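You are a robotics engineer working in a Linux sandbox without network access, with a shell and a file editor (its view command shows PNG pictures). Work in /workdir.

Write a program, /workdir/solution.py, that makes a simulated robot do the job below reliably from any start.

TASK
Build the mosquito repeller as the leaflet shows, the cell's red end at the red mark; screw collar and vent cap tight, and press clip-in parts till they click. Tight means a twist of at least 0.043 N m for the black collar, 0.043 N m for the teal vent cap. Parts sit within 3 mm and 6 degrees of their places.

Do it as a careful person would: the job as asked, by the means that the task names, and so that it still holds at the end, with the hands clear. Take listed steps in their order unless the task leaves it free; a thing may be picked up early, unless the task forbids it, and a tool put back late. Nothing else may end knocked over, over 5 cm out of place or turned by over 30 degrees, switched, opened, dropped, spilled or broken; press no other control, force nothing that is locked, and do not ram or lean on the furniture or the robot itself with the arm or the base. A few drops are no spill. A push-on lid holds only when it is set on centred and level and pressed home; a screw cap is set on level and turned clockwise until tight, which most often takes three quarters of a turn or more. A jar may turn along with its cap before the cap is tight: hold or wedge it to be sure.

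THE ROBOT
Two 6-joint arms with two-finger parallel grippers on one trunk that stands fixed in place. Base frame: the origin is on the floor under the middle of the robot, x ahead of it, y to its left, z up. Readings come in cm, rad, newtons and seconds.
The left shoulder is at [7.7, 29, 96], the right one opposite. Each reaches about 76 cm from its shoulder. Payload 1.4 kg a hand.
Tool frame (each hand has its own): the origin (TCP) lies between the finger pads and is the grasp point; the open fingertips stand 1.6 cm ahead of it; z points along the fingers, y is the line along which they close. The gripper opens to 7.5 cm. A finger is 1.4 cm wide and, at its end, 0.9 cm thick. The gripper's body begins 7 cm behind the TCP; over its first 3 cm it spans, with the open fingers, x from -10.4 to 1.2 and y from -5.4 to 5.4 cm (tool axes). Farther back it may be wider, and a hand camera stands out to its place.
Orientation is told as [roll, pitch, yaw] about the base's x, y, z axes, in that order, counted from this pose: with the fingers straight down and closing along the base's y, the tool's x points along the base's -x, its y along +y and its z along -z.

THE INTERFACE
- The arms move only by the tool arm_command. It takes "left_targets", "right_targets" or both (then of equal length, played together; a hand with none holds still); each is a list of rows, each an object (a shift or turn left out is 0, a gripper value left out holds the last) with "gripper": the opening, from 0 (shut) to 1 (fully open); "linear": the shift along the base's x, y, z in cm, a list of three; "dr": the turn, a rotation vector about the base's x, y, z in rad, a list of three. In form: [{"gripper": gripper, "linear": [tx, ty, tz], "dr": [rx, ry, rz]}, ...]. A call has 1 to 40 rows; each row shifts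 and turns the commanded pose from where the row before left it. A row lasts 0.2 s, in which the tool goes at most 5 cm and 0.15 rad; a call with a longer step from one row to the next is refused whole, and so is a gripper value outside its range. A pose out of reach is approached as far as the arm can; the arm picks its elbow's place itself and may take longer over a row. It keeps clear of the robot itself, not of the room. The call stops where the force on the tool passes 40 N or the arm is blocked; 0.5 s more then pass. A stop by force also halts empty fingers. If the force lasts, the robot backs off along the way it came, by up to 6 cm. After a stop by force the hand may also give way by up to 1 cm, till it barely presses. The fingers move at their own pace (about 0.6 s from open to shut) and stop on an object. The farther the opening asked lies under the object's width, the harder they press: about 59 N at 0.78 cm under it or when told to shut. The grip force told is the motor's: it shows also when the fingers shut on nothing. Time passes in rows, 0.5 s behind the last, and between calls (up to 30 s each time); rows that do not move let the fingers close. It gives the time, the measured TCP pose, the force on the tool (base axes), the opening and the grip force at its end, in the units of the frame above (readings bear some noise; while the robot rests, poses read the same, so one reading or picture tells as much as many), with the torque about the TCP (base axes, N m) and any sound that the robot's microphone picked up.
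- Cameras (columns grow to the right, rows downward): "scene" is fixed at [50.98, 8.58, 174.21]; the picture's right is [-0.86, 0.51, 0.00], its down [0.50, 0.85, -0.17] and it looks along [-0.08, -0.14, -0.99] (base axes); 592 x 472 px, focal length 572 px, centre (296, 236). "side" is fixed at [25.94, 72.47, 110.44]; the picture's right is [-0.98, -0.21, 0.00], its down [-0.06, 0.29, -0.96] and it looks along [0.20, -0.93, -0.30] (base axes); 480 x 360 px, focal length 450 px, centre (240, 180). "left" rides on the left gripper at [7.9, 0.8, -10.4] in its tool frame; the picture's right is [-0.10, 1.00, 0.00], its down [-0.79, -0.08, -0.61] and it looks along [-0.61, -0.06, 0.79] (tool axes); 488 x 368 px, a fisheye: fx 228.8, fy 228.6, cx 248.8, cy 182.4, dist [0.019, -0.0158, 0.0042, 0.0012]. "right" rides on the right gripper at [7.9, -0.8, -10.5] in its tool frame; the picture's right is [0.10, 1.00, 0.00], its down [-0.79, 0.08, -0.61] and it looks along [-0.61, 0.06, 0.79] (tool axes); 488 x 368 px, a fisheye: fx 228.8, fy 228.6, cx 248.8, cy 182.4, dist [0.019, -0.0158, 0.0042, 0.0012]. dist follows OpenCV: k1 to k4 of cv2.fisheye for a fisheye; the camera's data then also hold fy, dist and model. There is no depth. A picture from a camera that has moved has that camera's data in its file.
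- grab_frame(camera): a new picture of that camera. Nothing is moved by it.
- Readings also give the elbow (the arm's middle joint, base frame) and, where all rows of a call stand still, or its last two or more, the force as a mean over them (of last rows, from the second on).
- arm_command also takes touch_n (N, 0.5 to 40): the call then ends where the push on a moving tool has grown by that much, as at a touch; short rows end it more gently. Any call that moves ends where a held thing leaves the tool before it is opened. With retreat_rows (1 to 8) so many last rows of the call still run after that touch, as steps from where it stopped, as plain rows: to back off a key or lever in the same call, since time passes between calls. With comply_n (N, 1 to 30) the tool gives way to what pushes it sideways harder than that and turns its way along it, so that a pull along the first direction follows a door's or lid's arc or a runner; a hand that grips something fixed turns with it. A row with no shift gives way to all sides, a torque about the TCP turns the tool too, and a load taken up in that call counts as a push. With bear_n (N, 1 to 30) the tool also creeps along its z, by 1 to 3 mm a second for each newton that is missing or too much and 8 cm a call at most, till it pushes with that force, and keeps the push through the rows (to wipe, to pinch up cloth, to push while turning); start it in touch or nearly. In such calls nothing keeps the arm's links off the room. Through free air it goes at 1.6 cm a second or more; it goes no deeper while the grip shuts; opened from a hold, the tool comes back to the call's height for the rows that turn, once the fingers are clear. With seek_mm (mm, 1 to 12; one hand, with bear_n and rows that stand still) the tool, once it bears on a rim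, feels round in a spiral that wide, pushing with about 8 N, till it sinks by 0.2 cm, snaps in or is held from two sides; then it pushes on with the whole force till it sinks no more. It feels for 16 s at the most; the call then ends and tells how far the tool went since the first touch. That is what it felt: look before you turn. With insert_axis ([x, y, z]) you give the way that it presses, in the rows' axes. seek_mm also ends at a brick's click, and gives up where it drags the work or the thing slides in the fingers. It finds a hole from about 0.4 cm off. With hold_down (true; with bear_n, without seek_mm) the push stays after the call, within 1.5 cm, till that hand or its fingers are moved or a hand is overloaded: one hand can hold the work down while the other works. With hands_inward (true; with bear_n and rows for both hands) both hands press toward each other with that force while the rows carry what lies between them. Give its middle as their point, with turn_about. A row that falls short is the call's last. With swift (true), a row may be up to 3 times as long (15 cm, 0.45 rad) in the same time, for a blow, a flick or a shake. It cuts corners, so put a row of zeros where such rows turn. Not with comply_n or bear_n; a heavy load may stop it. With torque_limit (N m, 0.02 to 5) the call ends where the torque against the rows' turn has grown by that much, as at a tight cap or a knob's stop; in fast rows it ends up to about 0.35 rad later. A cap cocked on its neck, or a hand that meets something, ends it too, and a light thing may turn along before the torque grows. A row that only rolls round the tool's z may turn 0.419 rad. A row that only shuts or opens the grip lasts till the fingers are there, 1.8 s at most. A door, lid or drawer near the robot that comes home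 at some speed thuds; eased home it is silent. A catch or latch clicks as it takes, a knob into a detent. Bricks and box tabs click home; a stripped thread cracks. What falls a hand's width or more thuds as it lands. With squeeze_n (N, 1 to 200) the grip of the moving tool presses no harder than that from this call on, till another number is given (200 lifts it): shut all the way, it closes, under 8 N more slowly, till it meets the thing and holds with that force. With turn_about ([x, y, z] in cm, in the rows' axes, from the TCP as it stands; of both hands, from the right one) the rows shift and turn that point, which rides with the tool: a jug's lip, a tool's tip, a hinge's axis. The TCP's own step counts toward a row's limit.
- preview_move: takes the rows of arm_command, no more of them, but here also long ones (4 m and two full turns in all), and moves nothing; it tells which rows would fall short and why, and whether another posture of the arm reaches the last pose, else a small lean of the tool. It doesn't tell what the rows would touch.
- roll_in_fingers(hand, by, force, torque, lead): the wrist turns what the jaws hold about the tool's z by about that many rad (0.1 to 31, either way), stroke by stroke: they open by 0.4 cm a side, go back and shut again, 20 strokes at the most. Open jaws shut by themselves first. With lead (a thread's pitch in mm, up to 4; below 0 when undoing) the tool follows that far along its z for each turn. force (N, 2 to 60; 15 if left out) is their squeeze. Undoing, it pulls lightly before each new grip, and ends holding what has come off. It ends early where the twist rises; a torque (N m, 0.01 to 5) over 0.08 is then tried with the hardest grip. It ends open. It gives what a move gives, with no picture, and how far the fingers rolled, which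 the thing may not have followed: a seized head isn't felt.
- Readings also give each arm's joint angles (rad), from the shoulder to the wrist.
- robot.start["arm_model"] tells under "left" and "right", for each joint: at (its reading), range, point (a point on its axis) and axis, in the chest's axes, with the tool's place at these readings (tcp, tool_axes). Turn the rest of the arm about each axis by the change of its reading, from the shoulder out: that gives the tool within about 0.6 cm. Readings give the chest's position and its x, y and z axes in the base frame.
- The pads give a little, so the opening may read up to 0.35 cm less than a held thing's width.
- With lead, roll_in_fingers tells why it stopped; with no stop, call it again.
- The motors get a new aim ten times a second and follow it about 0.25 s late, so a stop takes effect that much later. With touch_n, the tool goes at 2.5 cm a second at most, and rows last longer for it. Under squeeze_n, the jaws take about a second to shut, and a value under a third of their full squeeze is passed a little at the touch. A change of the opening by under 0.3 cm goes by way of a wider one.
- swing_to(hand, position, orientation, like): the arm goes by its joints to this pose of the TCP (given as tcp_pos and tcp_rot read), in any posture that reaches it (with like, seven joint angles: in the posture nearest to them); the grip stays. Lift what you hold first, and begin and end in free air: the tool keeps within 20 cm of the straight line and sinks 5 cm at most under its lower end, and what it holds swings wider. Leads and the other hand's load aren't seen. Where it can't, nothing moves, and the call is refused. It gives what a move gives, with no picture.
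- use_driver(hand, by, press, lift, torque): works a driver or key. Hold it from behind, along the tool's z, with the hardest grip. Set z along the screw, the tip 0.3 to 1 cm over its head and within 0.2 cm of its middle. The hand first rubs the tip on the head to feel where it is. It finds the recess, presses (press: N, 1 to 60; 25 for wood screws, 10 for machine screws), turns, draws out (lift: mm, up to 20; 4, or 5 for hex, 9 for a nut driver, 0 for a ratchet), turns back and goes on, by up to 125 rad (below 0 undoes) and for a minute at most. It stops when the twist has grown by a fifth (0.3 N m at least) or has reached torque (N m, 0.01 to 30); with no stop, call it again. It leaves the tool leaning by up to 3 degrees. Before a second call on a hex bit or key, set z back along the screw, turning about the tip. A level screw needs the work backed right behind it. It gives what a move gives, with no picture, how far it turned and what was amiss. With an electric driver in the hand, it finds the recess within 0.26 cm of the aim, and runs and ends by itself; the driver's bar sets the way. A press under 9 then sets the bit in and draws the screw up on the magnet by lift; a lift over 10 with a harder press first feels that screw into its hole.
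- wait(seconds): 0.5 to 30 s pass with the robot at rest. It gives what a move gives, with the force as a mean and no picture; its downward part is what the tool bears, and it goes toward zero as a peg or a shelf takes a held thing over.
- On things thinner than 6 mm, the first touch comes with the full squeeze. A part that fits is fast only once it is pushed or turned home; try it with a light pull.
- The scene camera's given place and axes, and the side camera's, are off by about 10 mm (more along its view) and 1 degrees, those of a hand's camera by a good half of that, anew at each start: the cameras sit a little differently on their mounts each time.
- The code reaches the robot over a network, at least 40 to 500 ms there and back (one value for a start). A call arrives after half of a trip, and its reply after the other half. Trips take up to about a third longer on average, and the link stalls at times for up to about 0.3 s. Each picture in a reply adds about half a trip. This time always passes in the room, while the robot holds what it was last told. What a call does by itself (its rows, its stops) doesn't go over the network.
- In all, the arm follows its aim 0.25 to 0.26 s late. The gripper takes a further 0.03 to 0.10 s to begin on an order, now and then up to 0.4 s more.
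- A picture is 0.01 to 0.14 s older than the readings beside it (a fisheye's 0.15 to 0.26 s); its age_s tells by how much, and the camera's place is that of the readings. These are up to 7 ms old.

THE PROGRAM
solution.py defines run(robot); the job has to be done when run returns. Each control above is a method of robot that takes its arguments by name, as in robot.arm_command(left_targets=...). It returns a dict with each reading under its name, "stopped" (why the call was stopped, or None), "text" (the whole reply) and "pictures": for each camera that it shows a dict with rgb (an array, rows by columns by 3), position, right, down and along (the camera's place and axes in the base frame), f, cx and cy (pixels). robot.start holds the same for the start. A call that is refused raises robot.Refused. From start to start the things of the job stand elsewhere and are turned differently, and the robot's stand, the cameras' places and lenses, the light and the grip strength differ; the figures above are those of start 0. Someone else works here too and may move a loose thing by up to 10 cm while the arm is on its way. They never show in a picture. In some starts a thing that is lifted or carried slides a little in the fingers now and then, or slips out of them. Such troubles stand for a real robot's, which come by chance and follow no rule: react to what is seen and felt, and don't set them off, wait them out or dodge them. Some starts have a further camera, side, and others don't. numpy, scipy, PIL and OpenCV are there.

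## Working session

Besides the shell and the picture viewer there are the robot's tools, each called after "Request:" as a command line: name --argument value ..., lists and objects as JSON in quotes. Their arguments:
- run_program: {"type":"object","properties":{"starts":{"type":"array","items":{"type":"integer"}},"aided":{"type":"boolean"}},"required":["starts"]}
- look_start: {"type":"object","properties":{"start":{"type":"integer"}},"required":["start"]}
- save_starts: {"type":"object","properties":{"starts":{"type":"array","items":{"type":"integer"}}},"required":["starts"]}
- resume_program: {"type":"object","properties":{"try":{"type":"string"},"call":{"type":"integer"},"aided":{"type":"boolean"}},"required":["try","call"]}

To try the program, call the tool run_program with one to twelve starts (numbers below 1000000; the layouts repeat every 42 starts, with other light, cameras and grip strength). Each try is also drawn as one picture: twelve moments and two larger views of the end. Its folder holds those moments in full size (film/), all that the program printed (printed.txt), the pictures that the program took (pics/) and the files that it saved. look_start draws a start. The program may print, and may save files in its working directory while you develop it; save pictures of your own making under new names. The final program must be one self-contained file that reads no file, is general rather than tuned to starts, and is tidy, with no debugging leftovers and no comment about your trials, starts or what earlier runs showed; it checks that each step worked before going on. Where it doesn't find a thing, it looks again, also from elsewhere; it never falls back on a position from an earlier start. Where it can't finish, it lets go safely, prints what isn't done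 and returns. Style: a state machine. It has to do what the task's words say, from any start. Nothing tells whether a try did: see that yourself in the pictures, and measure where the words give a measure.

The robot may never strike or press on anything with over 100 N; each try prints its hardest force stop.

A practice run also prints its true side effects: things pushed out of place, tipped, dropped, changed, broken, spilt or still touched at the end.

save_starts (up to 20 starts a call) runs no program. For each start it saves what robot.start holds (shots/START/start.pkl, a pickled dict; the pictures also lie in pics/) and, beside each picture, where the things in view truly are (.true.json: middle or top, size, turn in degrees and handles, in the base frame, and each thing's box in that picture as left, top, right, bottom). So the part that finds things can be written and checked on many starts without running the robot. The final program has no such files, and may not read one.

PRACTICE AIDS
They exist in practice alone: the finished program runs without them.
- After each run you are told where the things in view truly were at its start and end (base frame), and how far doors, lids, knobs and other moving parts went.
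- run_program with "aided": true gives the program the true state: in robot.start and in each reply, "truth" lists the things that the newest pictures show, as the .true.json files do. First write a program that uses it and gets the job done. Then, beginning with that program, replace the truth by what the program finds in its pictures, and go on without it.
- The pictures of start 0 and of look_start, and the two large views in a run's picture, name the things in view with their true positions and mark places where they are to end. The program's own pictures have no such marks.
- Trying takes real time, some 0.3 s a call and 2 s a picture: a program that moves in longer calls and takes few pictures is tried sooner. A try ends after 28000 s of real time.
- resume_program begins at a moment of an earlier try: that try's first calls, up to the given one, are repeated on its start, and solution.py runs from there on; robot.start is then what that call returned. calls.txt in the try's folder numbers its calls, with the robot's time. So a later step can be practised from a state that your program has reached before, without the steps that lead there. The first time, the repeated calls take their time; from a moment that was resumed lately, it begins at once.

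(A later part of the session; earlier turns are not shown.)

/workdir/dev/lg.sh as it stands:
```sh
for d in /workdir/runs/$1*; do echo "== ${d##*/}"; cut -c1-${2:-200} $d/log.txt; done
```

```bash
cd /workdir; sh dev/lg.sh 021
```

```text
== 021_start20
SURVEY #0
  search cover 0.92 [2.7 -1.5 -4.6] tilt 10/0 yaw -15/165.0
  search collar 0.54 [-0.5 -0.2 -0.0] tilt 0/0 yaw -60/-146.0
PICK #33 cell right stop th=90 5.31 t=98
PICK #61 cell left final th=90 1.86 t=155
INSERT #87 [0.6 -0.4 10.6] r1.1/0.9 2.25 -0.08 z2.3-4.9 t90 y1
INSERT #104 [0.6 -0.5 10.3] r1.1/0.8 2.34 -0.12 z2.2-4.8 t90 y1
CHECK #113 2.19 0.05 z1.1-3.7 t90 y0
PICK #122 cover right stop th=0 3.99 t=278
PICK #147 cover left final th=10 1.52 t=336
INSERT #170 [1.2 -0.8 7.6] r0.9/1.0 2.28 0.01 z2.8-4.8 t1 y0
INSERT #183 [1.0 -0.6 7.1] r0.9/1.0 2.28 0.01 z2.8-4.7 t1 y0
  routine 20s the left tool went since the first touch: [0.19, 0.0, -0.06]
INSERT #198 [0.5 -0.7 6.6] r0.9/1.0 2.28 0.01 z2.7-4.8 t1 y1
INSERT #210 [1.2 0.1 7.1] r0.9/0.6 2.38 -0.03 z2.7-4.9 t2 y1
   !! stopped in row 2 (left hand): it sank and bears again, or is held from two sides heard: snap
  routine 5s the left tool went since the first touch: [-0.02, 0.0, -0.51]
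CHECK #220 2.25 -0.08 z1.9-3.8 t0 y1
PICK #229 lens right stop th=10 4.96 t=502
no longer in its place: lamp lens
RECOVER #232
PICK #246 lens right stop th=10 4.96 t=542
PICK #272 lens left final th=0 1.14 t=598
INSERT #304 [0.9 -0.3 8.0] r1.2/0.4 5.89 1.85 z2.6-4.2 t2 y-48
   !!  heard: snap
CHECK #309 5.84 1.98 z1.8-3.4 t0 y-48
PICK #318 button left final th=0 1.14 t=698
INSERT #342 [1.1 -0.1 8.3] r1.1/0.7 5.96 -2.09 z2.7-4.4 t0 y-153
PRESS #348 [-0.9 -0.2 -0.8] r1.1/0.6 5.77 -2.02 z1.9-3.5 t0 y-153
   !!  heard: snap
CHECK #352 5.86 -2.05 z1.8-3.4 t0 y-153
PICK #361 refill right final th=10 1.12 t=788
INSERT #396 [0.4 0.4 11.7] r1.0/0.7 -3.53 -0.13 z3.4-8.8 t1 y0
INSERT #417 [0.2 0.4 11.5] r1.0/0.7 -3.53 -0.13 z3.4-8.8 t1 y0
PRESS #423 [0.3 -2.5 -2.6] r1.1/0.5 -3.53 -0.13 z2.0-7.5 t1 y0
CHECK #429 -3.58 0.00 z2.0-7.4 t0 y0
PICK #438 holder left final th=0 1.91 t=945
INSERT #458 [0.4 -0.5 7.1] r0.3/0.9 -3.62 -0.09 z7.7-9.1 t1 y-102
INSERT #470 [0.4 -0.1 6.9] r0.3/0.8 -3.53 -0.13 z7.5-8.9 t1 y-102
   !!  heard: snap
CHECK #476 -3.58 0.00 z6.8-8.2 t0 y-102
  search collar 0.47 [0.0 -0.0 0.1] tilt 0/0 yaw -59/-145.0
PICK #485 collar right final th=0 0.63 t=1036
INSERT #517 [0.4 0.3 20.9] r0.3/0.7 -3.58 0.00 z8.4-10.7 t1 y112
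INSERT #540 [0.5 0.4 13.1] r0.1/0.7 -3.45 0.05 z7.6-9.9 t1 y112
SCREW #547 [-1.1 -1.0 3.4] r0.1/0.6 -3.81 -0.01 z6.8-9.1 t1 y112
   !! the arm has no room for the strokes
  routine 18s fingers rolled: 0.035 strokes: 2
CHECK #553 -3.55 0.09 z6.9-9.1 t0 y110
PICK #561 wick right final th=10 2.62 t=1198
INSERT #598 [0.2 0.2 63.2] r0.9/0.8 -3.68 0.04 z8.7-17.2 t0 y92
CHECK #608 -3.58 0.00 z2.4-10.9 t2 y92
PICK #616 shell right final th=20 3.39 t=1312
INSERT #653 [0.1 0.4 28.1] r1.1/0.8 -3.60 0.22 z5.0-12.6 t1 y0
INSERT #671 [0.2 0.2 9.5] r1.1/0.8 -3.64 0.13 z3.2-10.7 t1 y-1
PRESS #678 [0.1 -1.3 2.9] r1.0/0.7 -3.68 0.04 z2.7-10.2 t1 y-1
CHECK #684 -3.68 0.04 z2.7-10.1 t0 y0
PICK #692 ring left final th=0 1.86 t=1467
INSERT #718 [0.1 -0.3 25.5] r1.0/0.9 -3.58 0.00 z10.7-12.9 t1 y-179
INSERT #731 [0.6 -0.2 13.6] r1.0/0.8 -3.49 -0.04 z9.5-11.8 t1 y-179
INSERT #745 [0.4 -0.1 13.3] r1.0/0.8 -3.58 0.00 z9.6-11.8 t1 y-179
   !!  heard: snap
CHECK #750 -3.58 0.00 z9.1-11.3 t0 y-179
PICK #759 cap left final th=0 0.31 t=1604
INSERT #783 [0.6 -0.7 13.3] r1.0/1.0 -3.58 0.00 z10.5-13.0 t0 y-173
INSERT #796 [0.5 -0.4 8.0] r1.0/1.0 -3.58 0.00 z10.0-12.4 t0 y-174
INSERT #806 [0.5 -0.6 7.7] r0.9/1.0 -3.58 0.00 z10.0-12.4 t0 y-173
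  routine 20s the left tool went since the first touch: [0.2, 0.23, 0.02]
INSERT #821 [0.4 -0.9 7.5] r1.0/1.0 -3.62 -0.09 z10.0-12.4 t1 y-173
INSERT #835 [0.5 -0.5 7.6] r0.9/1.0 -3.62 -0.09 z10.0-12.4 t1 y-173
  routine 20s the left tool went since the first touch: [0.17, 0.23, 0.01]
INSERT #855 [0.4 -0.8 7.8] r1.0/1.0 -3.72 -0.05 z9.9-12.4 t1 y-173
INSERT #869 [0.8 -0.9 8.0] r0.8/1.0 -3.62 -0.09 z9.9-12.5 t1 y-173
  routine 20s the left tool went since the first touch: [0.2, 0.2, 0.01]
the vent cap does not find its way in
RECOVER #876
PUT_ASIDE #878
   !!  heard: pop, pop
  #896 look l NOLOC [0.0 0.0 0.0 0.0 0.0 0.0]
  search cap 0.30 [20.3 -26.2 -20.3] tilt 61/107 yaw -34/-116.0
  #902 look l NOLOC [0.0 -0.0 -0.1 0.0 0.0 0.0]
  search cap 0.17 [22.4 -15.7 -15.9] tilt 65/107 yaw 12/-116.0
  search cap 0.13 [4.6 -3.0 -3.1] tilt 90/107 yaw 161/-116.0
the vent cap is nowhere to be seen
RECOVER #928
  #936 look l NOLOC [0.0 -0.0 -0.1 0.0 0.0 0.0]
  search cap 0.14 [24.0 -12.5 -15.9] tilt 65/107 yaw 3/-116.0
  search cap 0.06 [4.8 -3.6 -3.1] tilt 90/107 yaw -64/-116.0
the vent cap is nowhere to be seen
RECOVER #962
  search cap 0.01 [4.7 -2.7 -3.1] tilt 90/107 yaw 152/-116.0
  search cap 0.05 [15.8 -7.9 -9.9] tilt 68/107 yaw 41/-116.0
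the vent cap is nowhere to be seen
RECOVER #996
  search cap -0.03 [5.7 -6.9 -2.3] tilt 95/107 yaw -121/-116.0
  #1021 look l NOLOC [0.0 0.0 0.0 0.0 0.0 0.0]
  search cap -0.03 [-0.1 0.2 0.3] tilt 107/107 yaw -124/-116.0
the vent cap is nowhere to be seen
RECOVER #1030
  search cap -0.05 [14.7 -17.5 -10.3] tilt 65/107 yaw 85/-116.0
  search cap 0.09 [4.0 -3.9 -3.1] tilt 90/107 yaw -39/-116.0
the vent cap is nowhere to be seen
RECOVER #1064
  #1072 look l NOLOC [0.0 0.0 0.0 0.0 -0.0 -0.0]
  search cap 0.13 [18.7 -15.3 -10.5] tilt 64/107 yaw -15/-116.0
  search cap 0.02 [6.0 -3.7 -3.0] tilt 90/107 yaw 149/-116.0
the vent cap is nowhere to be seen
RECOVER #1098
  #1106 look l NOLOC [0.0 0.0 0.0 0.0 0.0 0.0]
  search cap 0.34 [24.4 -15.4 -19.4] tilt 64/107 yaw -9/-116.0
  search cap 0.02 [4.4 -4.7 -3.1] tilt 90/107 yaw -28/-116.0
the vent cap is nowhere to be seen
RECOVER #1132
  search cap 0.01 [4.6 -2.1 -3.1] tilt 90/107 yaw -177/-116.0
  #1157 look l NOLOC [0.0 -0.0 0.1 -0.0 -0.0 -0.0]
  search cap 0.02 [7.5 -5.3 -3.0] tilt 90/107 yaw 126/-116.0
the vent cap is nowhere to be seen
RECOVER #1166
  search cap 0.08 [5.2 -3.6 -3.1] tilt 90/107 yaw -18/-116.0
  #1191 look l NOLOC [-0.1 -0.0 0.1 -0.0 0.0 -0.0]
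  search cap -0.03 [-0.3 0.4 0.7] tilt 107/107 yaw 101/-116.0
the vent cap is nowhere to be seen
FINISH #1200
Not done: vent cap
== 021_start36
SURVEY #0
PICK #33 cell right stop th=90 5.00 t=78
PICK #62 cell left final th=90 1.59 t=133
INSERT #92 [1.0 -0.5 10.5] r1.2/0.8 2.12 -0.12 z2.4-4.7 t90 y1
CHECK #101 2.20 0.09 z1.3-3.6 t90 y0
PICK #110 cover right stop th=0 5.21 t=224
PICK #136 cover left final th=0 1.62 t=277
INSERT #161 [1.1 -0.3 7.2] r1.2/1.2 2.20 0.09 z2.8-4.7 t1 y-179
INSERT #177 [1.3 -0.4 7.3] r1.2/1.1 2.10 0.08 z2.8-4.7 t0 y-179
   !! stopped in row 2 (left hand): it sank and bears again, or is held from two sides heard: snap
  routine 16s the left tool went since the first touch: [0.19, 0.0, -0.54]
CHECK #187 2.20 0.09 z1.9-3.8 t0 y-179
PICK #196 lens right stop th=0 4.65 t=388
PICK #222 lens left final th=0 1.14 t=434
INSERT #243 [0.6 -0.1 7.2] r1.2/0.7 5.75 2.01 z2.5-4.1 t1 y98
   !!  heard: snap
CHECK #249 5.74 2.11 z1.8-3.4 t0 y98
PICK #257 button left final th=0 1.14 t=504
INSERT #277 [0.8 -0.5 7.8] r1.2/0.8 5.80 -2.00 z2.7-4.4 t1 y33
INSERT #292 [0.8 -0.0 7.2] r1.1/0.8 5.80 -2.00 z2.5-4.1 t1 y33
PRESS #298 [-0.9 -0.1 0.5] r1.1/0.7 5.79 -1.90 z1.9-3.6 t1 y33
   !!  heard: snap
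CHECK #302 5.80 -2.00 z1.8-3.4 t0 y33
PICK #311 refill right stop th=0 3.66 t=593
PICK #338 refill left final th=0 0.31 t=649
INSERT #368 [0.8 -0.6 11.6] r1.2/0.7 -3.70 -0.12 z3.4-8.8 t1 y-1
PRESS #374 [-0.8 -1.0 -3.2] r1.2/0.5 -3.60 -0.11 z2.0-7.5 t1 y-1
CHECK #380 -3.60 -0.11 z2.0-7.4 t0 y-1
PICK #388 holder left final th=0 1.39 t=740
INSERT #408 [1.0 -0.3 7.6] r0.4/1.1 -3.70 -0.12 z7.7-9.1 t1 y-5
   !!  heard: snap
CHECK #414 -3.61 -0.01 z6.8-8.2 t0 y-5
PICK #423 collar left final th=0 1.00 t=804
INSERT #454 [0.6 -0.4 20.4] r0.5/0.9 -3.61 -0.01 z8.5-10.8 t1 y-112
SCREW #461 [-0.7 0.2 8.0] r0.0/0.9 -3.52 0.09 z7.3-9.7 t1 y-112
   !! the arm has no room for the strokes
  routine 30s fingers rolled: 1.885 strokes: 5
CHECK #467 -3.61 -0.01 z6.8-9.1 t0 y145
PICK #476 wick right final th=20 4.68 t=935
INSERT #504 [0.3 0.2 62.0] r1.0/1.3 -3.69 -0.22 z8.7-17.2 t1 y72
CHECK #514 -4.15 0.44 z8.2-16.1 t28 y83
PICK #522 shell left final th=0 1.31 t=1030
INSERT #553 [28.7 -11.6 66.8] r0.8/0.6 -3.99 -2.56 z9.0-16.9 t6 y2
INSERT #579 [0.6 -0.3 27.2] r1.1/0.4 -6.35 0.35 z9.1-17.1 t5 y1
INSERT #593 [-1.6 -1.4 20.2] r1.2/0.4 -6.27 0.56 z8.5-16.4 t5 y1
  routine 19s the left tool went since the first touch: [-0.24, -0.04, -0.03]
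INSERT #613 [0.9 -0.7 9.7] r1.1/0.3 -7.15 0.50 z8.7-16.7 t7 y0
INSERT #631 [0.7 -0.0 9.4] r1.1/0.4 -7.05 0.51 z8.6-16.7 t8 y0
  routine 19s the left tool went since the first touch: [-0.26, -0.03, -0.04]
INSERT #650 [0.2 -0.1 8.9] r1.1/0.4 -6.75 0.53 z8.6-16.6 t7 y0
INSERT #664 [1.1 -0.8 9.3] r1.1/0.4 -6.85 0.52 z8.6-16.6 t7 y0
  routine 19s the left tool went since the first touch: [-0.13, -0.1, -0.09]
the heater shell does not find its way in
RECOVER #671
PUT_ASIDE #673
  search shell 0.44 [-3.6 5.6 0.7] tilt 92/90 yaw -140/-147.0
PICK #688 shell left stop th=90 11.59 t=1365
PICK #714 shell right stop th=40 6.12 t=1421
PICK #744 shell left final th=0 0.32 t=1485
INSERT #768 [1.0 -0.4 27.6] r0.9/1.1 -3.61 -0.05 z5.0-12.5 t1 y0
INSERT #796 [0.9 -0.1 10.2] r1.0/1.0 -3.61 -0.05 z3.2-10.7 t1 y0
PRESS #802 [-0.5 -0.7 3.1] r0.9/1.1 -3.71 0.04 z2.6-10.1 t1 y0
CHECK #808 -3.61 0.05 z2.7-10.1 t0 y0
PICK #817 ring left final th=0 1.43 t=1627
INSERT #848 [0.8 -0.0 25.7] r0.9/0.9 -3.50 -0.14 z10.7-13.0 t1 y0
INSERT #863 [0.4 0.0 13.4] r0.9/0.8 -3.61 -0.05 z9.5-11.7 t1 y0
   !!  heard: snap
CHECK #868 -3.61 0.05 z9.1-11.3 t0 y0
PICK #877 cap left final th=0 0.31 t=1744
INSERT #903 [0.6 0.0 13.8] r0.7/1.0 -3.61 -0.05 z10.6-13.1 t1 y144
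INSERT #911 [0.3 -0.3 7.0] r0.8/1.1 -3.61 0.05 z9.9-12.4 t1 y144
INSERT #925 [0.2 -0.5 7.3] r0.8/1.1 -3.61 0.05 z9.9-12.4 t1 y144
  routine 20s the left tool went since the first touch: [0.2, 0.21, 0.0]
INSERT #947 [0.0 -0.7 7.0] r0.8/1.1 -3.61 0.05 z9.9-12.4 t1 y144
INSERT #961 [0.3 -0.2 7.3] r0.7/1.1 -3.61 0.05 z9.9-12.4 t1 y144
  routine 20s the left tool went since the first touch: [0.21, 0.2, 0.0]
INSERT #976 [-0.2 -0.3 7.3] r0.9/1.0 -3.62 0.15 z9.9-12.4 t1 y144
INSERT #990 [0.2 -0.3 7.1] r0.8/1.1 -3.62 0.15 z9.9-12.4 t1 y144
  routine 20s the left tool went since the first touch: [0.16, 0.22, 0.0]
the vent cap does not find its way in
RECOVER #997
PUT_ASIDE #999
  #1015 look r NOLOC [0.1 0.0 -0.1 0.0 -0.0 0.0]
  #1018 look r NOLOC [-0.0 -0.1 -0.0 0.0 -0.0 -0.0]
  search cap None 
  search cap 0.51 [1.1 0.2 0.9] tilt 80/99 yaw -104/-82.0
  #1031 look l NOLOC [0.0 -0.0 -0.1 0.0 0.0 0.0]
  search cap 0.28 [14.8 -19.2 -15.8] tilt 64/99 yaw 89/-82.0
  #1037 look l NOLOC [0.0 0.0 0.0 0.0 -0.0 0.0]
  search cap 0.11 [5.6 -3.5 -5.1] tilt 90/99 yaw -31/-82.0
  search cap 0.09 [1.7 0.5 1.4] tilt 86/99 yaw -114/-82.0
the vent cap is nowhere to be seen
RECOVER #1063
  #1071 look l NOLOC [-0.0 -0.1 -0.0 -0.0 -0.0 -0.0]
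  search cap 0.52 [18.7 -14.3 -22.6] tilt 109/99 yaw -171/-82.0
  #1077 look l NOLOC [0.0 -0.0 -0.1 0.0 0.0 0.0]
  search cap 0.33 [8.0 -10.4 -5.4] tilt 73/99 yaw -0/-81.0
  #1083 look l NOLOC [-0.0 0.1 0.0 0.0 0.0 0.0]
  search cap 0.57 [22.9 -11.4 -24.9] tilt 67/99 yaw 4/-81.0
  #1089 look l NOLOC [0.0 0.0 0.0 0.0 0.0 0.0]
  search cap 0.49 [13.1 -13.4 -22.1] tilt 98/99 yaw -143/-78.0
no grip takes the vent cap to its place
RECOVER #1089
  #1094 look l NOLOC [0.1 -0.0 0.0 -0.0 -0.0 0.1]
  search cap 0.32 [35.1 -26.4 -15.4] tilt 49/103 yaw -4/-58.0
  search cap 0.08 [-0.3 1.4 2.7] tilt 104/103 yaw -153/-58.0
  #1123 look l NOLOC [0.1 0.1 -0.1 -0.0 0.0 0.0]
  search cap 0.10 [11.9 -6.6 5.2] tilt 66/103 yaw 97/-58.0
the vent cap is nowhere to be seen
RECOVER #1129
  search cap 0.06 [4.9 -2.2 -2.0] tilt 90/103 yaw -22/-58.0
  #1154 look l NOLOC [-0.0 -0.1 0.1 -0.0 -0.0 -0.0]
  #1157 look l NOLOC [0.0 0.0 0.0 0.0 0.0 0.0]
  search cap 0.06 [8.9 -2.5 -2.1] tilt 90/103 yaw -49/-58.0
the vent cap is nowhere to be seen
RECOVER #1163
  search cap -0.03 [18.1 -3.6 -5.7] tilt 64/103 yaw -8/-58.0
  search cap 0.10 [5.1 -1.5 -2.0] tilt 90/103 yaw -34/-58.0
the vent cap is nowhere to be seen
RECOVER #1197
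  search cap 0.22 [15.5 -4.7 -2.7] tilt 71/103 yaw 105/-58.0
  search cap -0.08 [15.5 -9.7 -10.7] tilt 74/103 yaw -136/-58.0
the vent cap is nowhere to be seen
RECOVER #1231
  #1239 look l NOLOC [0.0 -0.0 0.1 -0.0 -0.0 -0.0]
  search cap 0.27 [17.3 -13.8 -14.9] tilt 66/103 yaw 8/-58.0
  #1259 look l NOLOC [0.0 -0.0 0.1 -0.0 0.0 0.0]
  search cap 0.12 [13.1 -8.6 7.0] tilt 61/103 yaw 118/-58.0
the vent cap is nowhere to be seen
RECOVER #1265
  search cap 0.12 [4.4 -3.2 -2.0] tilt 90/103 yaw -20/-58.0
  #1290 look l NOLOC [0.1 -0.1 0.1 0.0 -0.0 0.0]
  #1293 look l NOLOC [0.0 0.1 0.0 -0.0 0.0 0.0]
  search cap 0.04 [9.9 -4.5 0.3] tilt 100/103 yaw -56/-58.0
the vent cap is nowhere to be seen
RECOVER #1299
  #1304 look l NOLOC [0.0 0.0 0.0 0.0 0.0 0.0]
  search cap 0.37 [55.1 -14.4 -14.0] tilt 0/103 yaw -104/-58.0
  #1324 look l NOLOC [-0.0 -0.1 0.1 -0.0 -0.0 -0.0]
  #1327 look l NOLOC [-0.0 0.0 -0.0 -0.0 -0.0 0.0]
  search cap 0.10 [11.4 -5.4 -0.7] tilt 100/103 yaw -96/-58.0
the vent cap is nowhere to be seen
FINISH #1333
Not done: vent cap
```

```bash
cd /workdir; ls; wc -l src/*.py; cat solution.py
```

```text
dev
mont.py
pics
runs
shots
solution.py
src
start0
tru.py
v
  121 src/a_geometry.py
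  287 src/b_arm.py
  180 src/c_shapes.py
  238 src/d_vision.py
   62 src/e_room.py
  204 src/f_hand.py
   56 src/g_parts.py
  183 src/h_find.py
  168 src/i_plan.py
  163 src/j_bench.py
  254 src/k_job.py
 1916 total
import sys
sys.path.insert(0,'/workdir/dev')
import devrun as D
from devrun import *
D.QUIET=True
def run(robot):
    job,state=begin(robot)
    drive(job,state)
```

```bash
cd /workdir; cat src/a_*.py src/b_*.py
```

```text
"""Builds the mosquito repeller.

Lengths are in cm and angles in rad; a pose is a 4 x 4 matrix in the base frame.
The hand cameras locate themselves and the parts by fitting edge models, a planner picks
grips (standing parts up or passing them between the hands where needed), and a state
machine takes the parts through the leaflet's steps, checking each before the next.
"""
from copy import copy
from dataclasses import dataclass, field
from itertools import product

import cv2
import numpy as np
from scipy.spatial.transform import Rotation

cv2.setNumThreads(1)

# ---------------------------------------------------------------- geometry

EX, EY, EZ = np.eye(3)
DOWN = np.diag([-1.0, 1.0, -1.0])
TABLE = 75.0
QUARTER = np.pi / 2
norm = np.linalg.norm


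def dot(a, b):
    return a[..., 0] * b[..., 0] + a[..., 1] * b[..., 1] + a[..., 2] * b[..., 2]


def unit(v):
    v = np.asarray(v, float)
    return v / (np.sqrt(np.einsum("...i,...i", v, v))[..., None] + 1e-12)


def cross(a, b):
    return np.stack([a[..., i] * b[..., j] - a[..., j] * b[..., i] for i, j in ((1, 2), (2, 0), (0, 1))], -1)


def rotation(vector):
    return cv2.Rodrigues(np.asarray(vector, float))[0]


def rotation_vector(R):
    return Rotation.from_matrix(R).as_rotvec()


def about(axis, angle):
    """Rotation matrices about a coordinate axis (0, 1, 2), for any array of angles."""
    angle = np.asarray(angle, float)
    i, j = (axis + 1) % 3, (axis + 2) % 3
    R = np.zeros(angle.shape + (3, 3))
    R[..., axis, axis] = 1
    R[..., i, i] = R[..., j, j] = np.cos(angle)
    R[..., j, i] = np.sin(angle)
    R[..., i, j] = -np.sin(angle)
    return R


def pose(R=np.eye(3), t=(0, 0, 0)):
    R, t = np.asarray(R, float), np.asarray(t, float)
    T = np.zeros(np.broadcast_shapes(R.shape[:-2], t.shape[:-1]) + (4, 4))
    T[..., :3, :3], T[..., :3, 3], T[..., 3, 3] = R, t, 1
    return T


def inverse(T):
    R = np.swapaxes(T[..., :3, :3], -1, -2)
    return pose(R, -(R @ T[..., :3, 3:])[..., 0])


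def apply(T, X):
    return np.asarray(X, float) @ T[:3, :3].T + T[:3, 3]


def shifted(T, d):
    T = T.copy()
    T[..., :3, 3] += d
    return T


def nudged(T, d):
    """T shifted by d[:3] and turned about its own origin by d[3:]."""
    return pose(rotation(d[3:]) @ T[:3, :3], T[:3, 3] + d[:3])


def gap(A, B):
    """The nudge that takes B to A."""
    return np.r_[A[:3, 3] - B[:3, 3], rotation_vector(A[:3, :3] @ B[:3, :3].T)]


def turn_onto(a, b):
    """The shortest rotation that takes direction a to direction b."""
    axis = cross(a, b)
    if norm(axis) < 1e-6:
        axis = cross(a, EX if abs(a[0]) < 0.9 else EY) * 1e-6
    return rotation(unit(axis * 1e6) * np.arctan2(norm(cross(a, b)), a @ b))


def angle_between(a, b):
    return np.arccos(np.clip(dot(a, b), -1, 1))


def wrap(angle, period=2 * np.pi):
    return (angle + period / 2) % period - period / 2


def lever(offset):
    """Turns a nudge about one point into the same motion about a point offset from it."""
    L = np.eye(6)
    L[:3, 3:] = cross(np.eye(3), np.asarray(offset, float)).T
    return L


def spread(*sigmas):
    return np.diag(np.square(sigmas).astype(float))


class Trouble(Exception):
    """A step did not work out; the state machine decides what to try next."""


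# ---------------------------------------------------------------- the arms

class Chain:
    """Closed-form kinematics. Joints: azimuth, shoulder, elbow, wrist pitch, wrist lean, roll."""

    REAL = [0, 1, 3, 4, 5, 6]
    ZERO = np.array([0, 0, 1, 1, 1, 0]) * np.pi / 2
    LEAST_ELBOW = -1.05

    def __init__(self, model, chest):
        point = np.array(model["point"])[self.REAL] + chest
        axis = np.array(model["axis"])[self.REAL]
        mirror = np.sign(axis[0, 2])
        self.sign = np.array([mirror, 1, 1, 1, -mirror, -mirror])
        u = self.joints(model["at"])
        self.low, self.high = np.sort(self.joints(np.array(model["range"]).T), axis=0)
        self.low[2] = max(self.low[2], self.LEAST_ELBOW)
        self.base = point[0] * [1, 1, 0]
        wrist = point[5] + axis[5] * ((point[4] - point[5]) @ axis[5])
        links = np.diff([self.base, point[1], point[2], point[3], wrist], axis=0) @ about(2, u[0])
        pitches = np.r_[0, np.cumsum(u[1:4])]
        self.links = np.array([about(1, -a) @ v * [1, 0, 1] for a, v in zip(pitches, links)])
        self.hand = np.array(model["tool_axes"]) @ (model["tcp"] + chest - wrist) * [1, 0, 1]

    def joints(self, reading):
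        return (np.asarray(reading)[..., self.REAL] - self.ZERO) * self.sign

    def frames(self, u):
        yaw = about(2, u[..., 0])
        pitches = np.cumsum(u[..., 1:4], -1)
        turns = [yaw] + [yaw @ about(1, pitches[..., k]) for k in range(3)]
        points = [self.base + 0 * yaw[..., 0]]
        for R, link in zip(turns, self.links):
            points.append(points[-1] + R @ link)
        R = turns[3] @ about(0, u[..., 4]) @ about(2, u[..., 5]) @ DOWN
        axes = [yaw[..., 2]] + [yaw[..., 1]] * 3 + [turns[3][..., 0], -R[..., 2]]
        return pose(R, points[-1] + R @ self.hand), points + points[-1:], axes

    def forward(self, u):
        return self.frames(np.asarray(u))[0]

    def jacobian(self, u, at=None):
        T, points, axes = self.frames(u)
        axes = np.array(axes)
        at = T[:3, 3] if at is None else at
        return np.vstack([cross(axes, at - np.array(points)).T, axes.T])

    def solve(self, T):
        """Joints for tool poses, and how far they stay inside their limits (negative: no)."""
        R = T[..., :3, :3]
        wrist = T[..., :3, 3] - R @ self.hand - self.base
        yaw = np.arctan2(wrist[..., 1], wrist[..., 0])
        M = about(2, -yaw) @ R @ DOWN
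        lean = -np.arcsin(np.clip(M[..., 1, 2], -1, 1))
        pitch = np.arctan2(M[..., 0, 2], M[..., 2, 2])
        roll = np.arctan2(M[..., 1, 0], M[..., 1, 1])
        last = about(1, pitch) @ self.links[3] + self.links[0]
        r = np.hypot(wrist[..., 0], wrist[..., 1]) - last[..., 0]
        z = wrist[..., 2] - last[..., 2]
        d, (a, b) = np.hypot(r, z), norm(self.links[1:3], axis=1)
        bends = np.arctan2(self.links[1:3, 0], self.links[1:3, 2])
        inner = lambda a, b: np.arccos(np.clip((a * a + d * d - b * b) / (2 * a * d), -1, 1))
        upper = np.arctan2(r, z) - inner(a, b) - bends[0]
        fore = np.arctan2(r, z) + inner(b, a) - bends[1]
        u = np.stack([yaw, upper, fore - upper, pitch - fore, lean, roll], -1)
        return u, np.minimum(u - self.low, self.high - u).min(-1)


class Calibration:
    """Kalman filter on how the true arm differs from its readings.

    State: joint offsets, play, sag under weight, a shift of the base, and a local
    remainder that is forgotten as the arm moves on.
    """

    PLAY = np.array([0.003, 0.001, 0.001, 0.002, 0.003, 0.0045])
    LOCAL = np.array([0.003, 0.003, 0.004, 0.005, 0.004, 0.005])

    def __init__(self, chain):
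        self.chain = chain
        self.x = np.r_[np.zeros(6), self.PLAY, np.zeros(12)]
        self.P = spread(*[0.03] * 6, *[0.0012] * 6, *[0.015] * 3, 2.5, 2.5, 0.5, *self.LOCAL)
        self.side = np.zeros(6)

    def follow(self, step):
        self.side = np.clip(self.side + step / (self.PLAY + 0.001), -1, 1)
        keep = np.exp(-np.abs(step[:5]).sum() / 0.8 - abs(step[5]) / 2)
        scale = np.r_[np.ones(18), [keep] * 6]
        self.x *= scale
        self.P *= np.outer(scale, scale)
        self.P[18:, 18:] += spread(*self.LOCAL) * (1 - keep ** 2) + 0.0002 ** 2 * np.eye(6)

    def terms(self, u, side=None):
        """The matrix that takes the state to joint errors."""
        T, points, axes = self.chain.frames(u)
        sag = np.zeros((6, 3))
        weight = 0.7 * points[4] + 0.3 * T[:3, 3]
        for k in range(3):
            sag[k + 1, k] = cross(weight - points[k + 1], -EZ) @ axes[k + 1] / 30
        side = self.side if side is None else side
        return np.hstack([np.eye(6), -np.diag(side), sag, np.zeros((6, 3)), np.eye(6)])

    def true_pose(self, u, side=None):
        return shifted(self.chain.forward(u + self.terms(u, side) @ self.x), self.x[15:18])

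    def sensitivity(self, u, at):
        F = self.chain.jacobian(u, at) @ self.terms(u)
        F[:3, 15:18] = np.eye(3)
        return F

    def joints_for(self, T, side=None):
        """The readings at which the tool truly has pose T."""
        u, _ = self.chain.solve(shifted(T, -self.x[15:18]))
        return u - self.terms(u - self.terms(u, side) @ self.x, side) @ self.x

    def solve(self, T):
        """Approximate readings and margins to the limits for many true poses."""
        u, _ = self.chain.solve(shifted(T, -self.x[15:18]))
        u = u - self.x[:6]
        return u, np.minimum(u - self.chain.low, self.chain.high - u).min(-1)

    def learn(self, F, prior, change, posterior):
        gain = self.P @ F.T @ np.linalg.inv(prior)
        self.x += gain @ change
        self.P -= gain @ (prior - posterior) @ gain.T


class Arm:
    """Moves one arm in joint space, leading each joint by its friction."""

    OPEN = 7.5
    LEVER = np.array([40, 35, 35, 24, 17, 6.0])
    FRICTION = np.array([[-5, -24, -14, -11, -10, -10], [5, 19, 11, 10, 10, 10]]) / 1000
    PULSES = (0.5, 1, 0.4, 1, 0.4, 1, 0.3, 0)
    STIFFNESS = np.array([80, 80, 80, 10, 10, 10.0])

    def __init__(self, robot, name):
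        self.robot, self.name = robot, name
        self.chain = Chain(robot.start["arm_model"][name], np.array(robot.start["chest position"]))
        self.cal = Calibration(self.chain)
        self.friction = self.FRICTION.copy()
        self.u, self.heard = None, ""
        self.read(robot.start)
        self.aim = self.u.copy()
        self.commanded = self.chain.forward(self.aim)

    def read(self, reply):
        self.reading = list(reply[self.name + "_joint angles"])
        u = self.chain.joints(self.reading)
        told = pose(Rotation.from_euler("xyz", reply[self.name + "_tcp_rot"]).as_matrix() @ DOWN, reply[self.name + "_tcp_pos"])
        weights = np.repeat([0.08, 1.3], 3)
        J = weights[:, None] * self.chain.jacobian(u)
        self.observe(u + np.linalg.solve(J.T @ J + np.eye(6), J.T @ (weights * gap(told, self.chain.forward(u)))))
        self.width = reply[self.name + "_gripper_width"]
        self.force = np.array(reply[self.name + "_ft_force"])
        self.heard += " ".join(line for line in reply["text"].splitlines() if line.startswith("heard"))

    def observe(self, u):
        if self.u is not None:
            self.cal.follow(u - self.u)
        self.u = u

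    @property
    def tool(self):
        return self.cal.true_pose(self.u)

    def send(self, aims, opening=None, **options):
        """Runs one row for each joint aim, adding rows wherever a step would be too long."""
        rows, last = [], self.commanded
        for aim in aims:
            aim = np.clip(aim, self.chain.low - [0, 0, 0.2, 0, 0, 0] + 0.005, self.chain.high - 0.005)
            d = gap(self.chain.forward(aim), last)
            n = int(max(norm(d[:3]) / 4.9, norm(d[3:]) / 0.147)) + 1
            rows += [d / n] * n
            last, self.aim = nudged(last, d), aim
        while rows:
            batch, rows = rows[:40], rows[40:]
            targets = [{"linear": d[:3].tolist(), "dr": d[3:].tolist()} for d in batch]
            if opening is not None:
                targets[0]["gripper"] = float(np.clip(opening / self.OPEN, 0, 1))
            reply = self.robot.arm_command(**{self.name + "_targets": targets}, **options)
            self.read(reply)
            if reply["stopped"] or "out of reach" in reply["text"]:
                self.resync()
                raise Trouble(f"the {self.name} arm did not get through: {reply['stopped'] or 'out of reach'}")
        self.commanded = last

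    def resync(self):
        """Stops and the robot's own routines shift the commanded pose; this sets it to where the arm stands."""
        self.aim = self.u.copy()
        self.commanded = T = self.chain.forward(self.aim)
        try:
            self.read(self.robot.swing_to(hand=self.name, position=T[:3, 3].tolist(), like=self.reading,
                                          orientation=Rotation.from_matrix(T[:3, :3] @ DOWN).as_euler("xyz").tolist()))
        except self.robot.Refused:
            pass

    def lead(self, heading):
        """How far the aim must be from a joint for it to slide (heading 1 or -1) or to rest (0)."""
        return self.friction.mean(0) + heading * np.ptp(self.friction, axis=0) / 2

    def heading(self, step):
        return np.sign(step) * (np.abs(step) * self.LEVER > 0.012)

    def adapt(self, goal, heading, gain):
        """A joint that fell short or went too far gets more or less lead the next time."""
        change = gain * np.clip(goal - self.u, -0.006, 0.006)
        self.friction += change * np.array([heading < 0, heading > 0])
        self.friction = np.clip(self.friction, *np.sort([0.35 * self.FRICTION, 1.9 * self.FRICTION], axis=0))

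    def follow(self, path, opening=None, free=True):
        """Passes through joint waypoints, one to a row, and comes to rest at the last."""
        headings = self.heading(np.diff([self.u, *path], axis=0))
        aims = [u + self.lead(heading) for u, heading in zip(path, headings)]
        moved = np.abs(path[-1] - self.u) > 0.01
        self.send([*aims, aims[-1], aims[-1], path[-1] + self.lead(0.3 * headings[-1])], opening)
        self.adapt(path[-1], headings[-1] * moved, 0.3 * free)

    def nudge(self, step, free=True):
        """A small step. Short pulses beyond the friction move a joint more evenly than a steady pull."""
        heading = self.heading(step)
        goal = self.u + step * np.abs(heading)
        self.send([goal + self.lead(share * heading) + 0.002 * share * heading for share in self.PULSES])
        self.adapt(goal, heading, 0.4 * free)

    def with_play(self, step):
        """The step in the readings that gives this true step."""
        side = np.clip(self.cal.side + step / (self.cal.PLAY + 0.001), -1, 1)
        return step + 0.7 * (side - self.cal.side) * self.cal.x[6:12]

    def slopes(self, point):
        """How a point of the tool moves, and the tool turns, with each joint."""
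        return self.chain.jacobian(self.u, apply(self.chain.forward(self.u), point))

    def settle(self, T, point=(0, 0, 0), within=0.05, height=0.1, tilt=0.012, tries=6, above=None):
        """Servoes the tool to pose T, judged at a point of the tool. The wrist does the last bit.

        With `above`, the tool stays that much higher, at the place from which a dip leads to T.
        Returns how far the point had to go.
        """
        start = apply(self.tool, point)
        for _ in range(tries):
            J = self.slopes(point)
            miss = np.r_[apply(T, point) - apply(self.tool, point), gap(T, self.tool)[3:]]
            aside = np.eye(6)[:2]
            if above is not None:
                aside[:, 2] = -J[:2, 1] / J[2, 1]
                miss[:3] += above * J[:3, 1] / J[2, 1]
            if norm(aside @ miss) < within and abs(miss[2]) < height and norm(miss[3:]) < tilt:
                break
            step = np.r_[0, 0, 0, np.linalg.solve(aside @ J[:, 3:5], aside @ miss), 0]
            left = miss - J @ step
            by_wrist = abs(left[2]) < height and norm(left[3:]) < tilt
            self.nudge(self.with_play(step if by_wrist else np.linalg.solve(J, miss)))
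        return norm(apply(self.tool, point) - start)

    def dip(self, depth, point):
        """Sinks by the shoulder alone: on a slant, but along a line that friction can't bend."""
        step = -depth / self.slopes(point)[2, 1] * np.eye(6)[1]
        self.send([self.u + share * step + self.lead(self.heading(step)) for share in (0.25, 0.5, 0.75, 1, 1)])

    def push(self, force, point):
        """Bears down with a point of the tool (N)."""
        J = self.slopes(point)
        load = J[2] * -force / 100 / self.STIFFNESS
        lead = self.lead(self.heading(np.linalg.solve(J, -np.eye(6)[2])) * [0, 1, 1, 0, 0, 0])
        held = self.aim - self.u
        self.send([self.u + held + share * (lead + load - held) for share in (0.25, 0.5, 0.75, 1, 1, 1)])

    def relax(self):
        self.send([self.u + self.lead(0)] * 2)

    def routine(self, control, **arguments):
        """Runs one of the robot's own routines and takes the arm back afterwards."""
        reply = control(**arguments)
        self.read(reply)
        self.resync()
        return reply

    def seek(self, force):
        self.routine(self.robot.arm_command, **{self.name + "_targets": [{}, {}]},
                     bear_n=force, seek_mm=6, insert_axis=[0, 0, -1])

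    def grip(self, opening, **options):
        self.send([self.aim], opening, **options)
```

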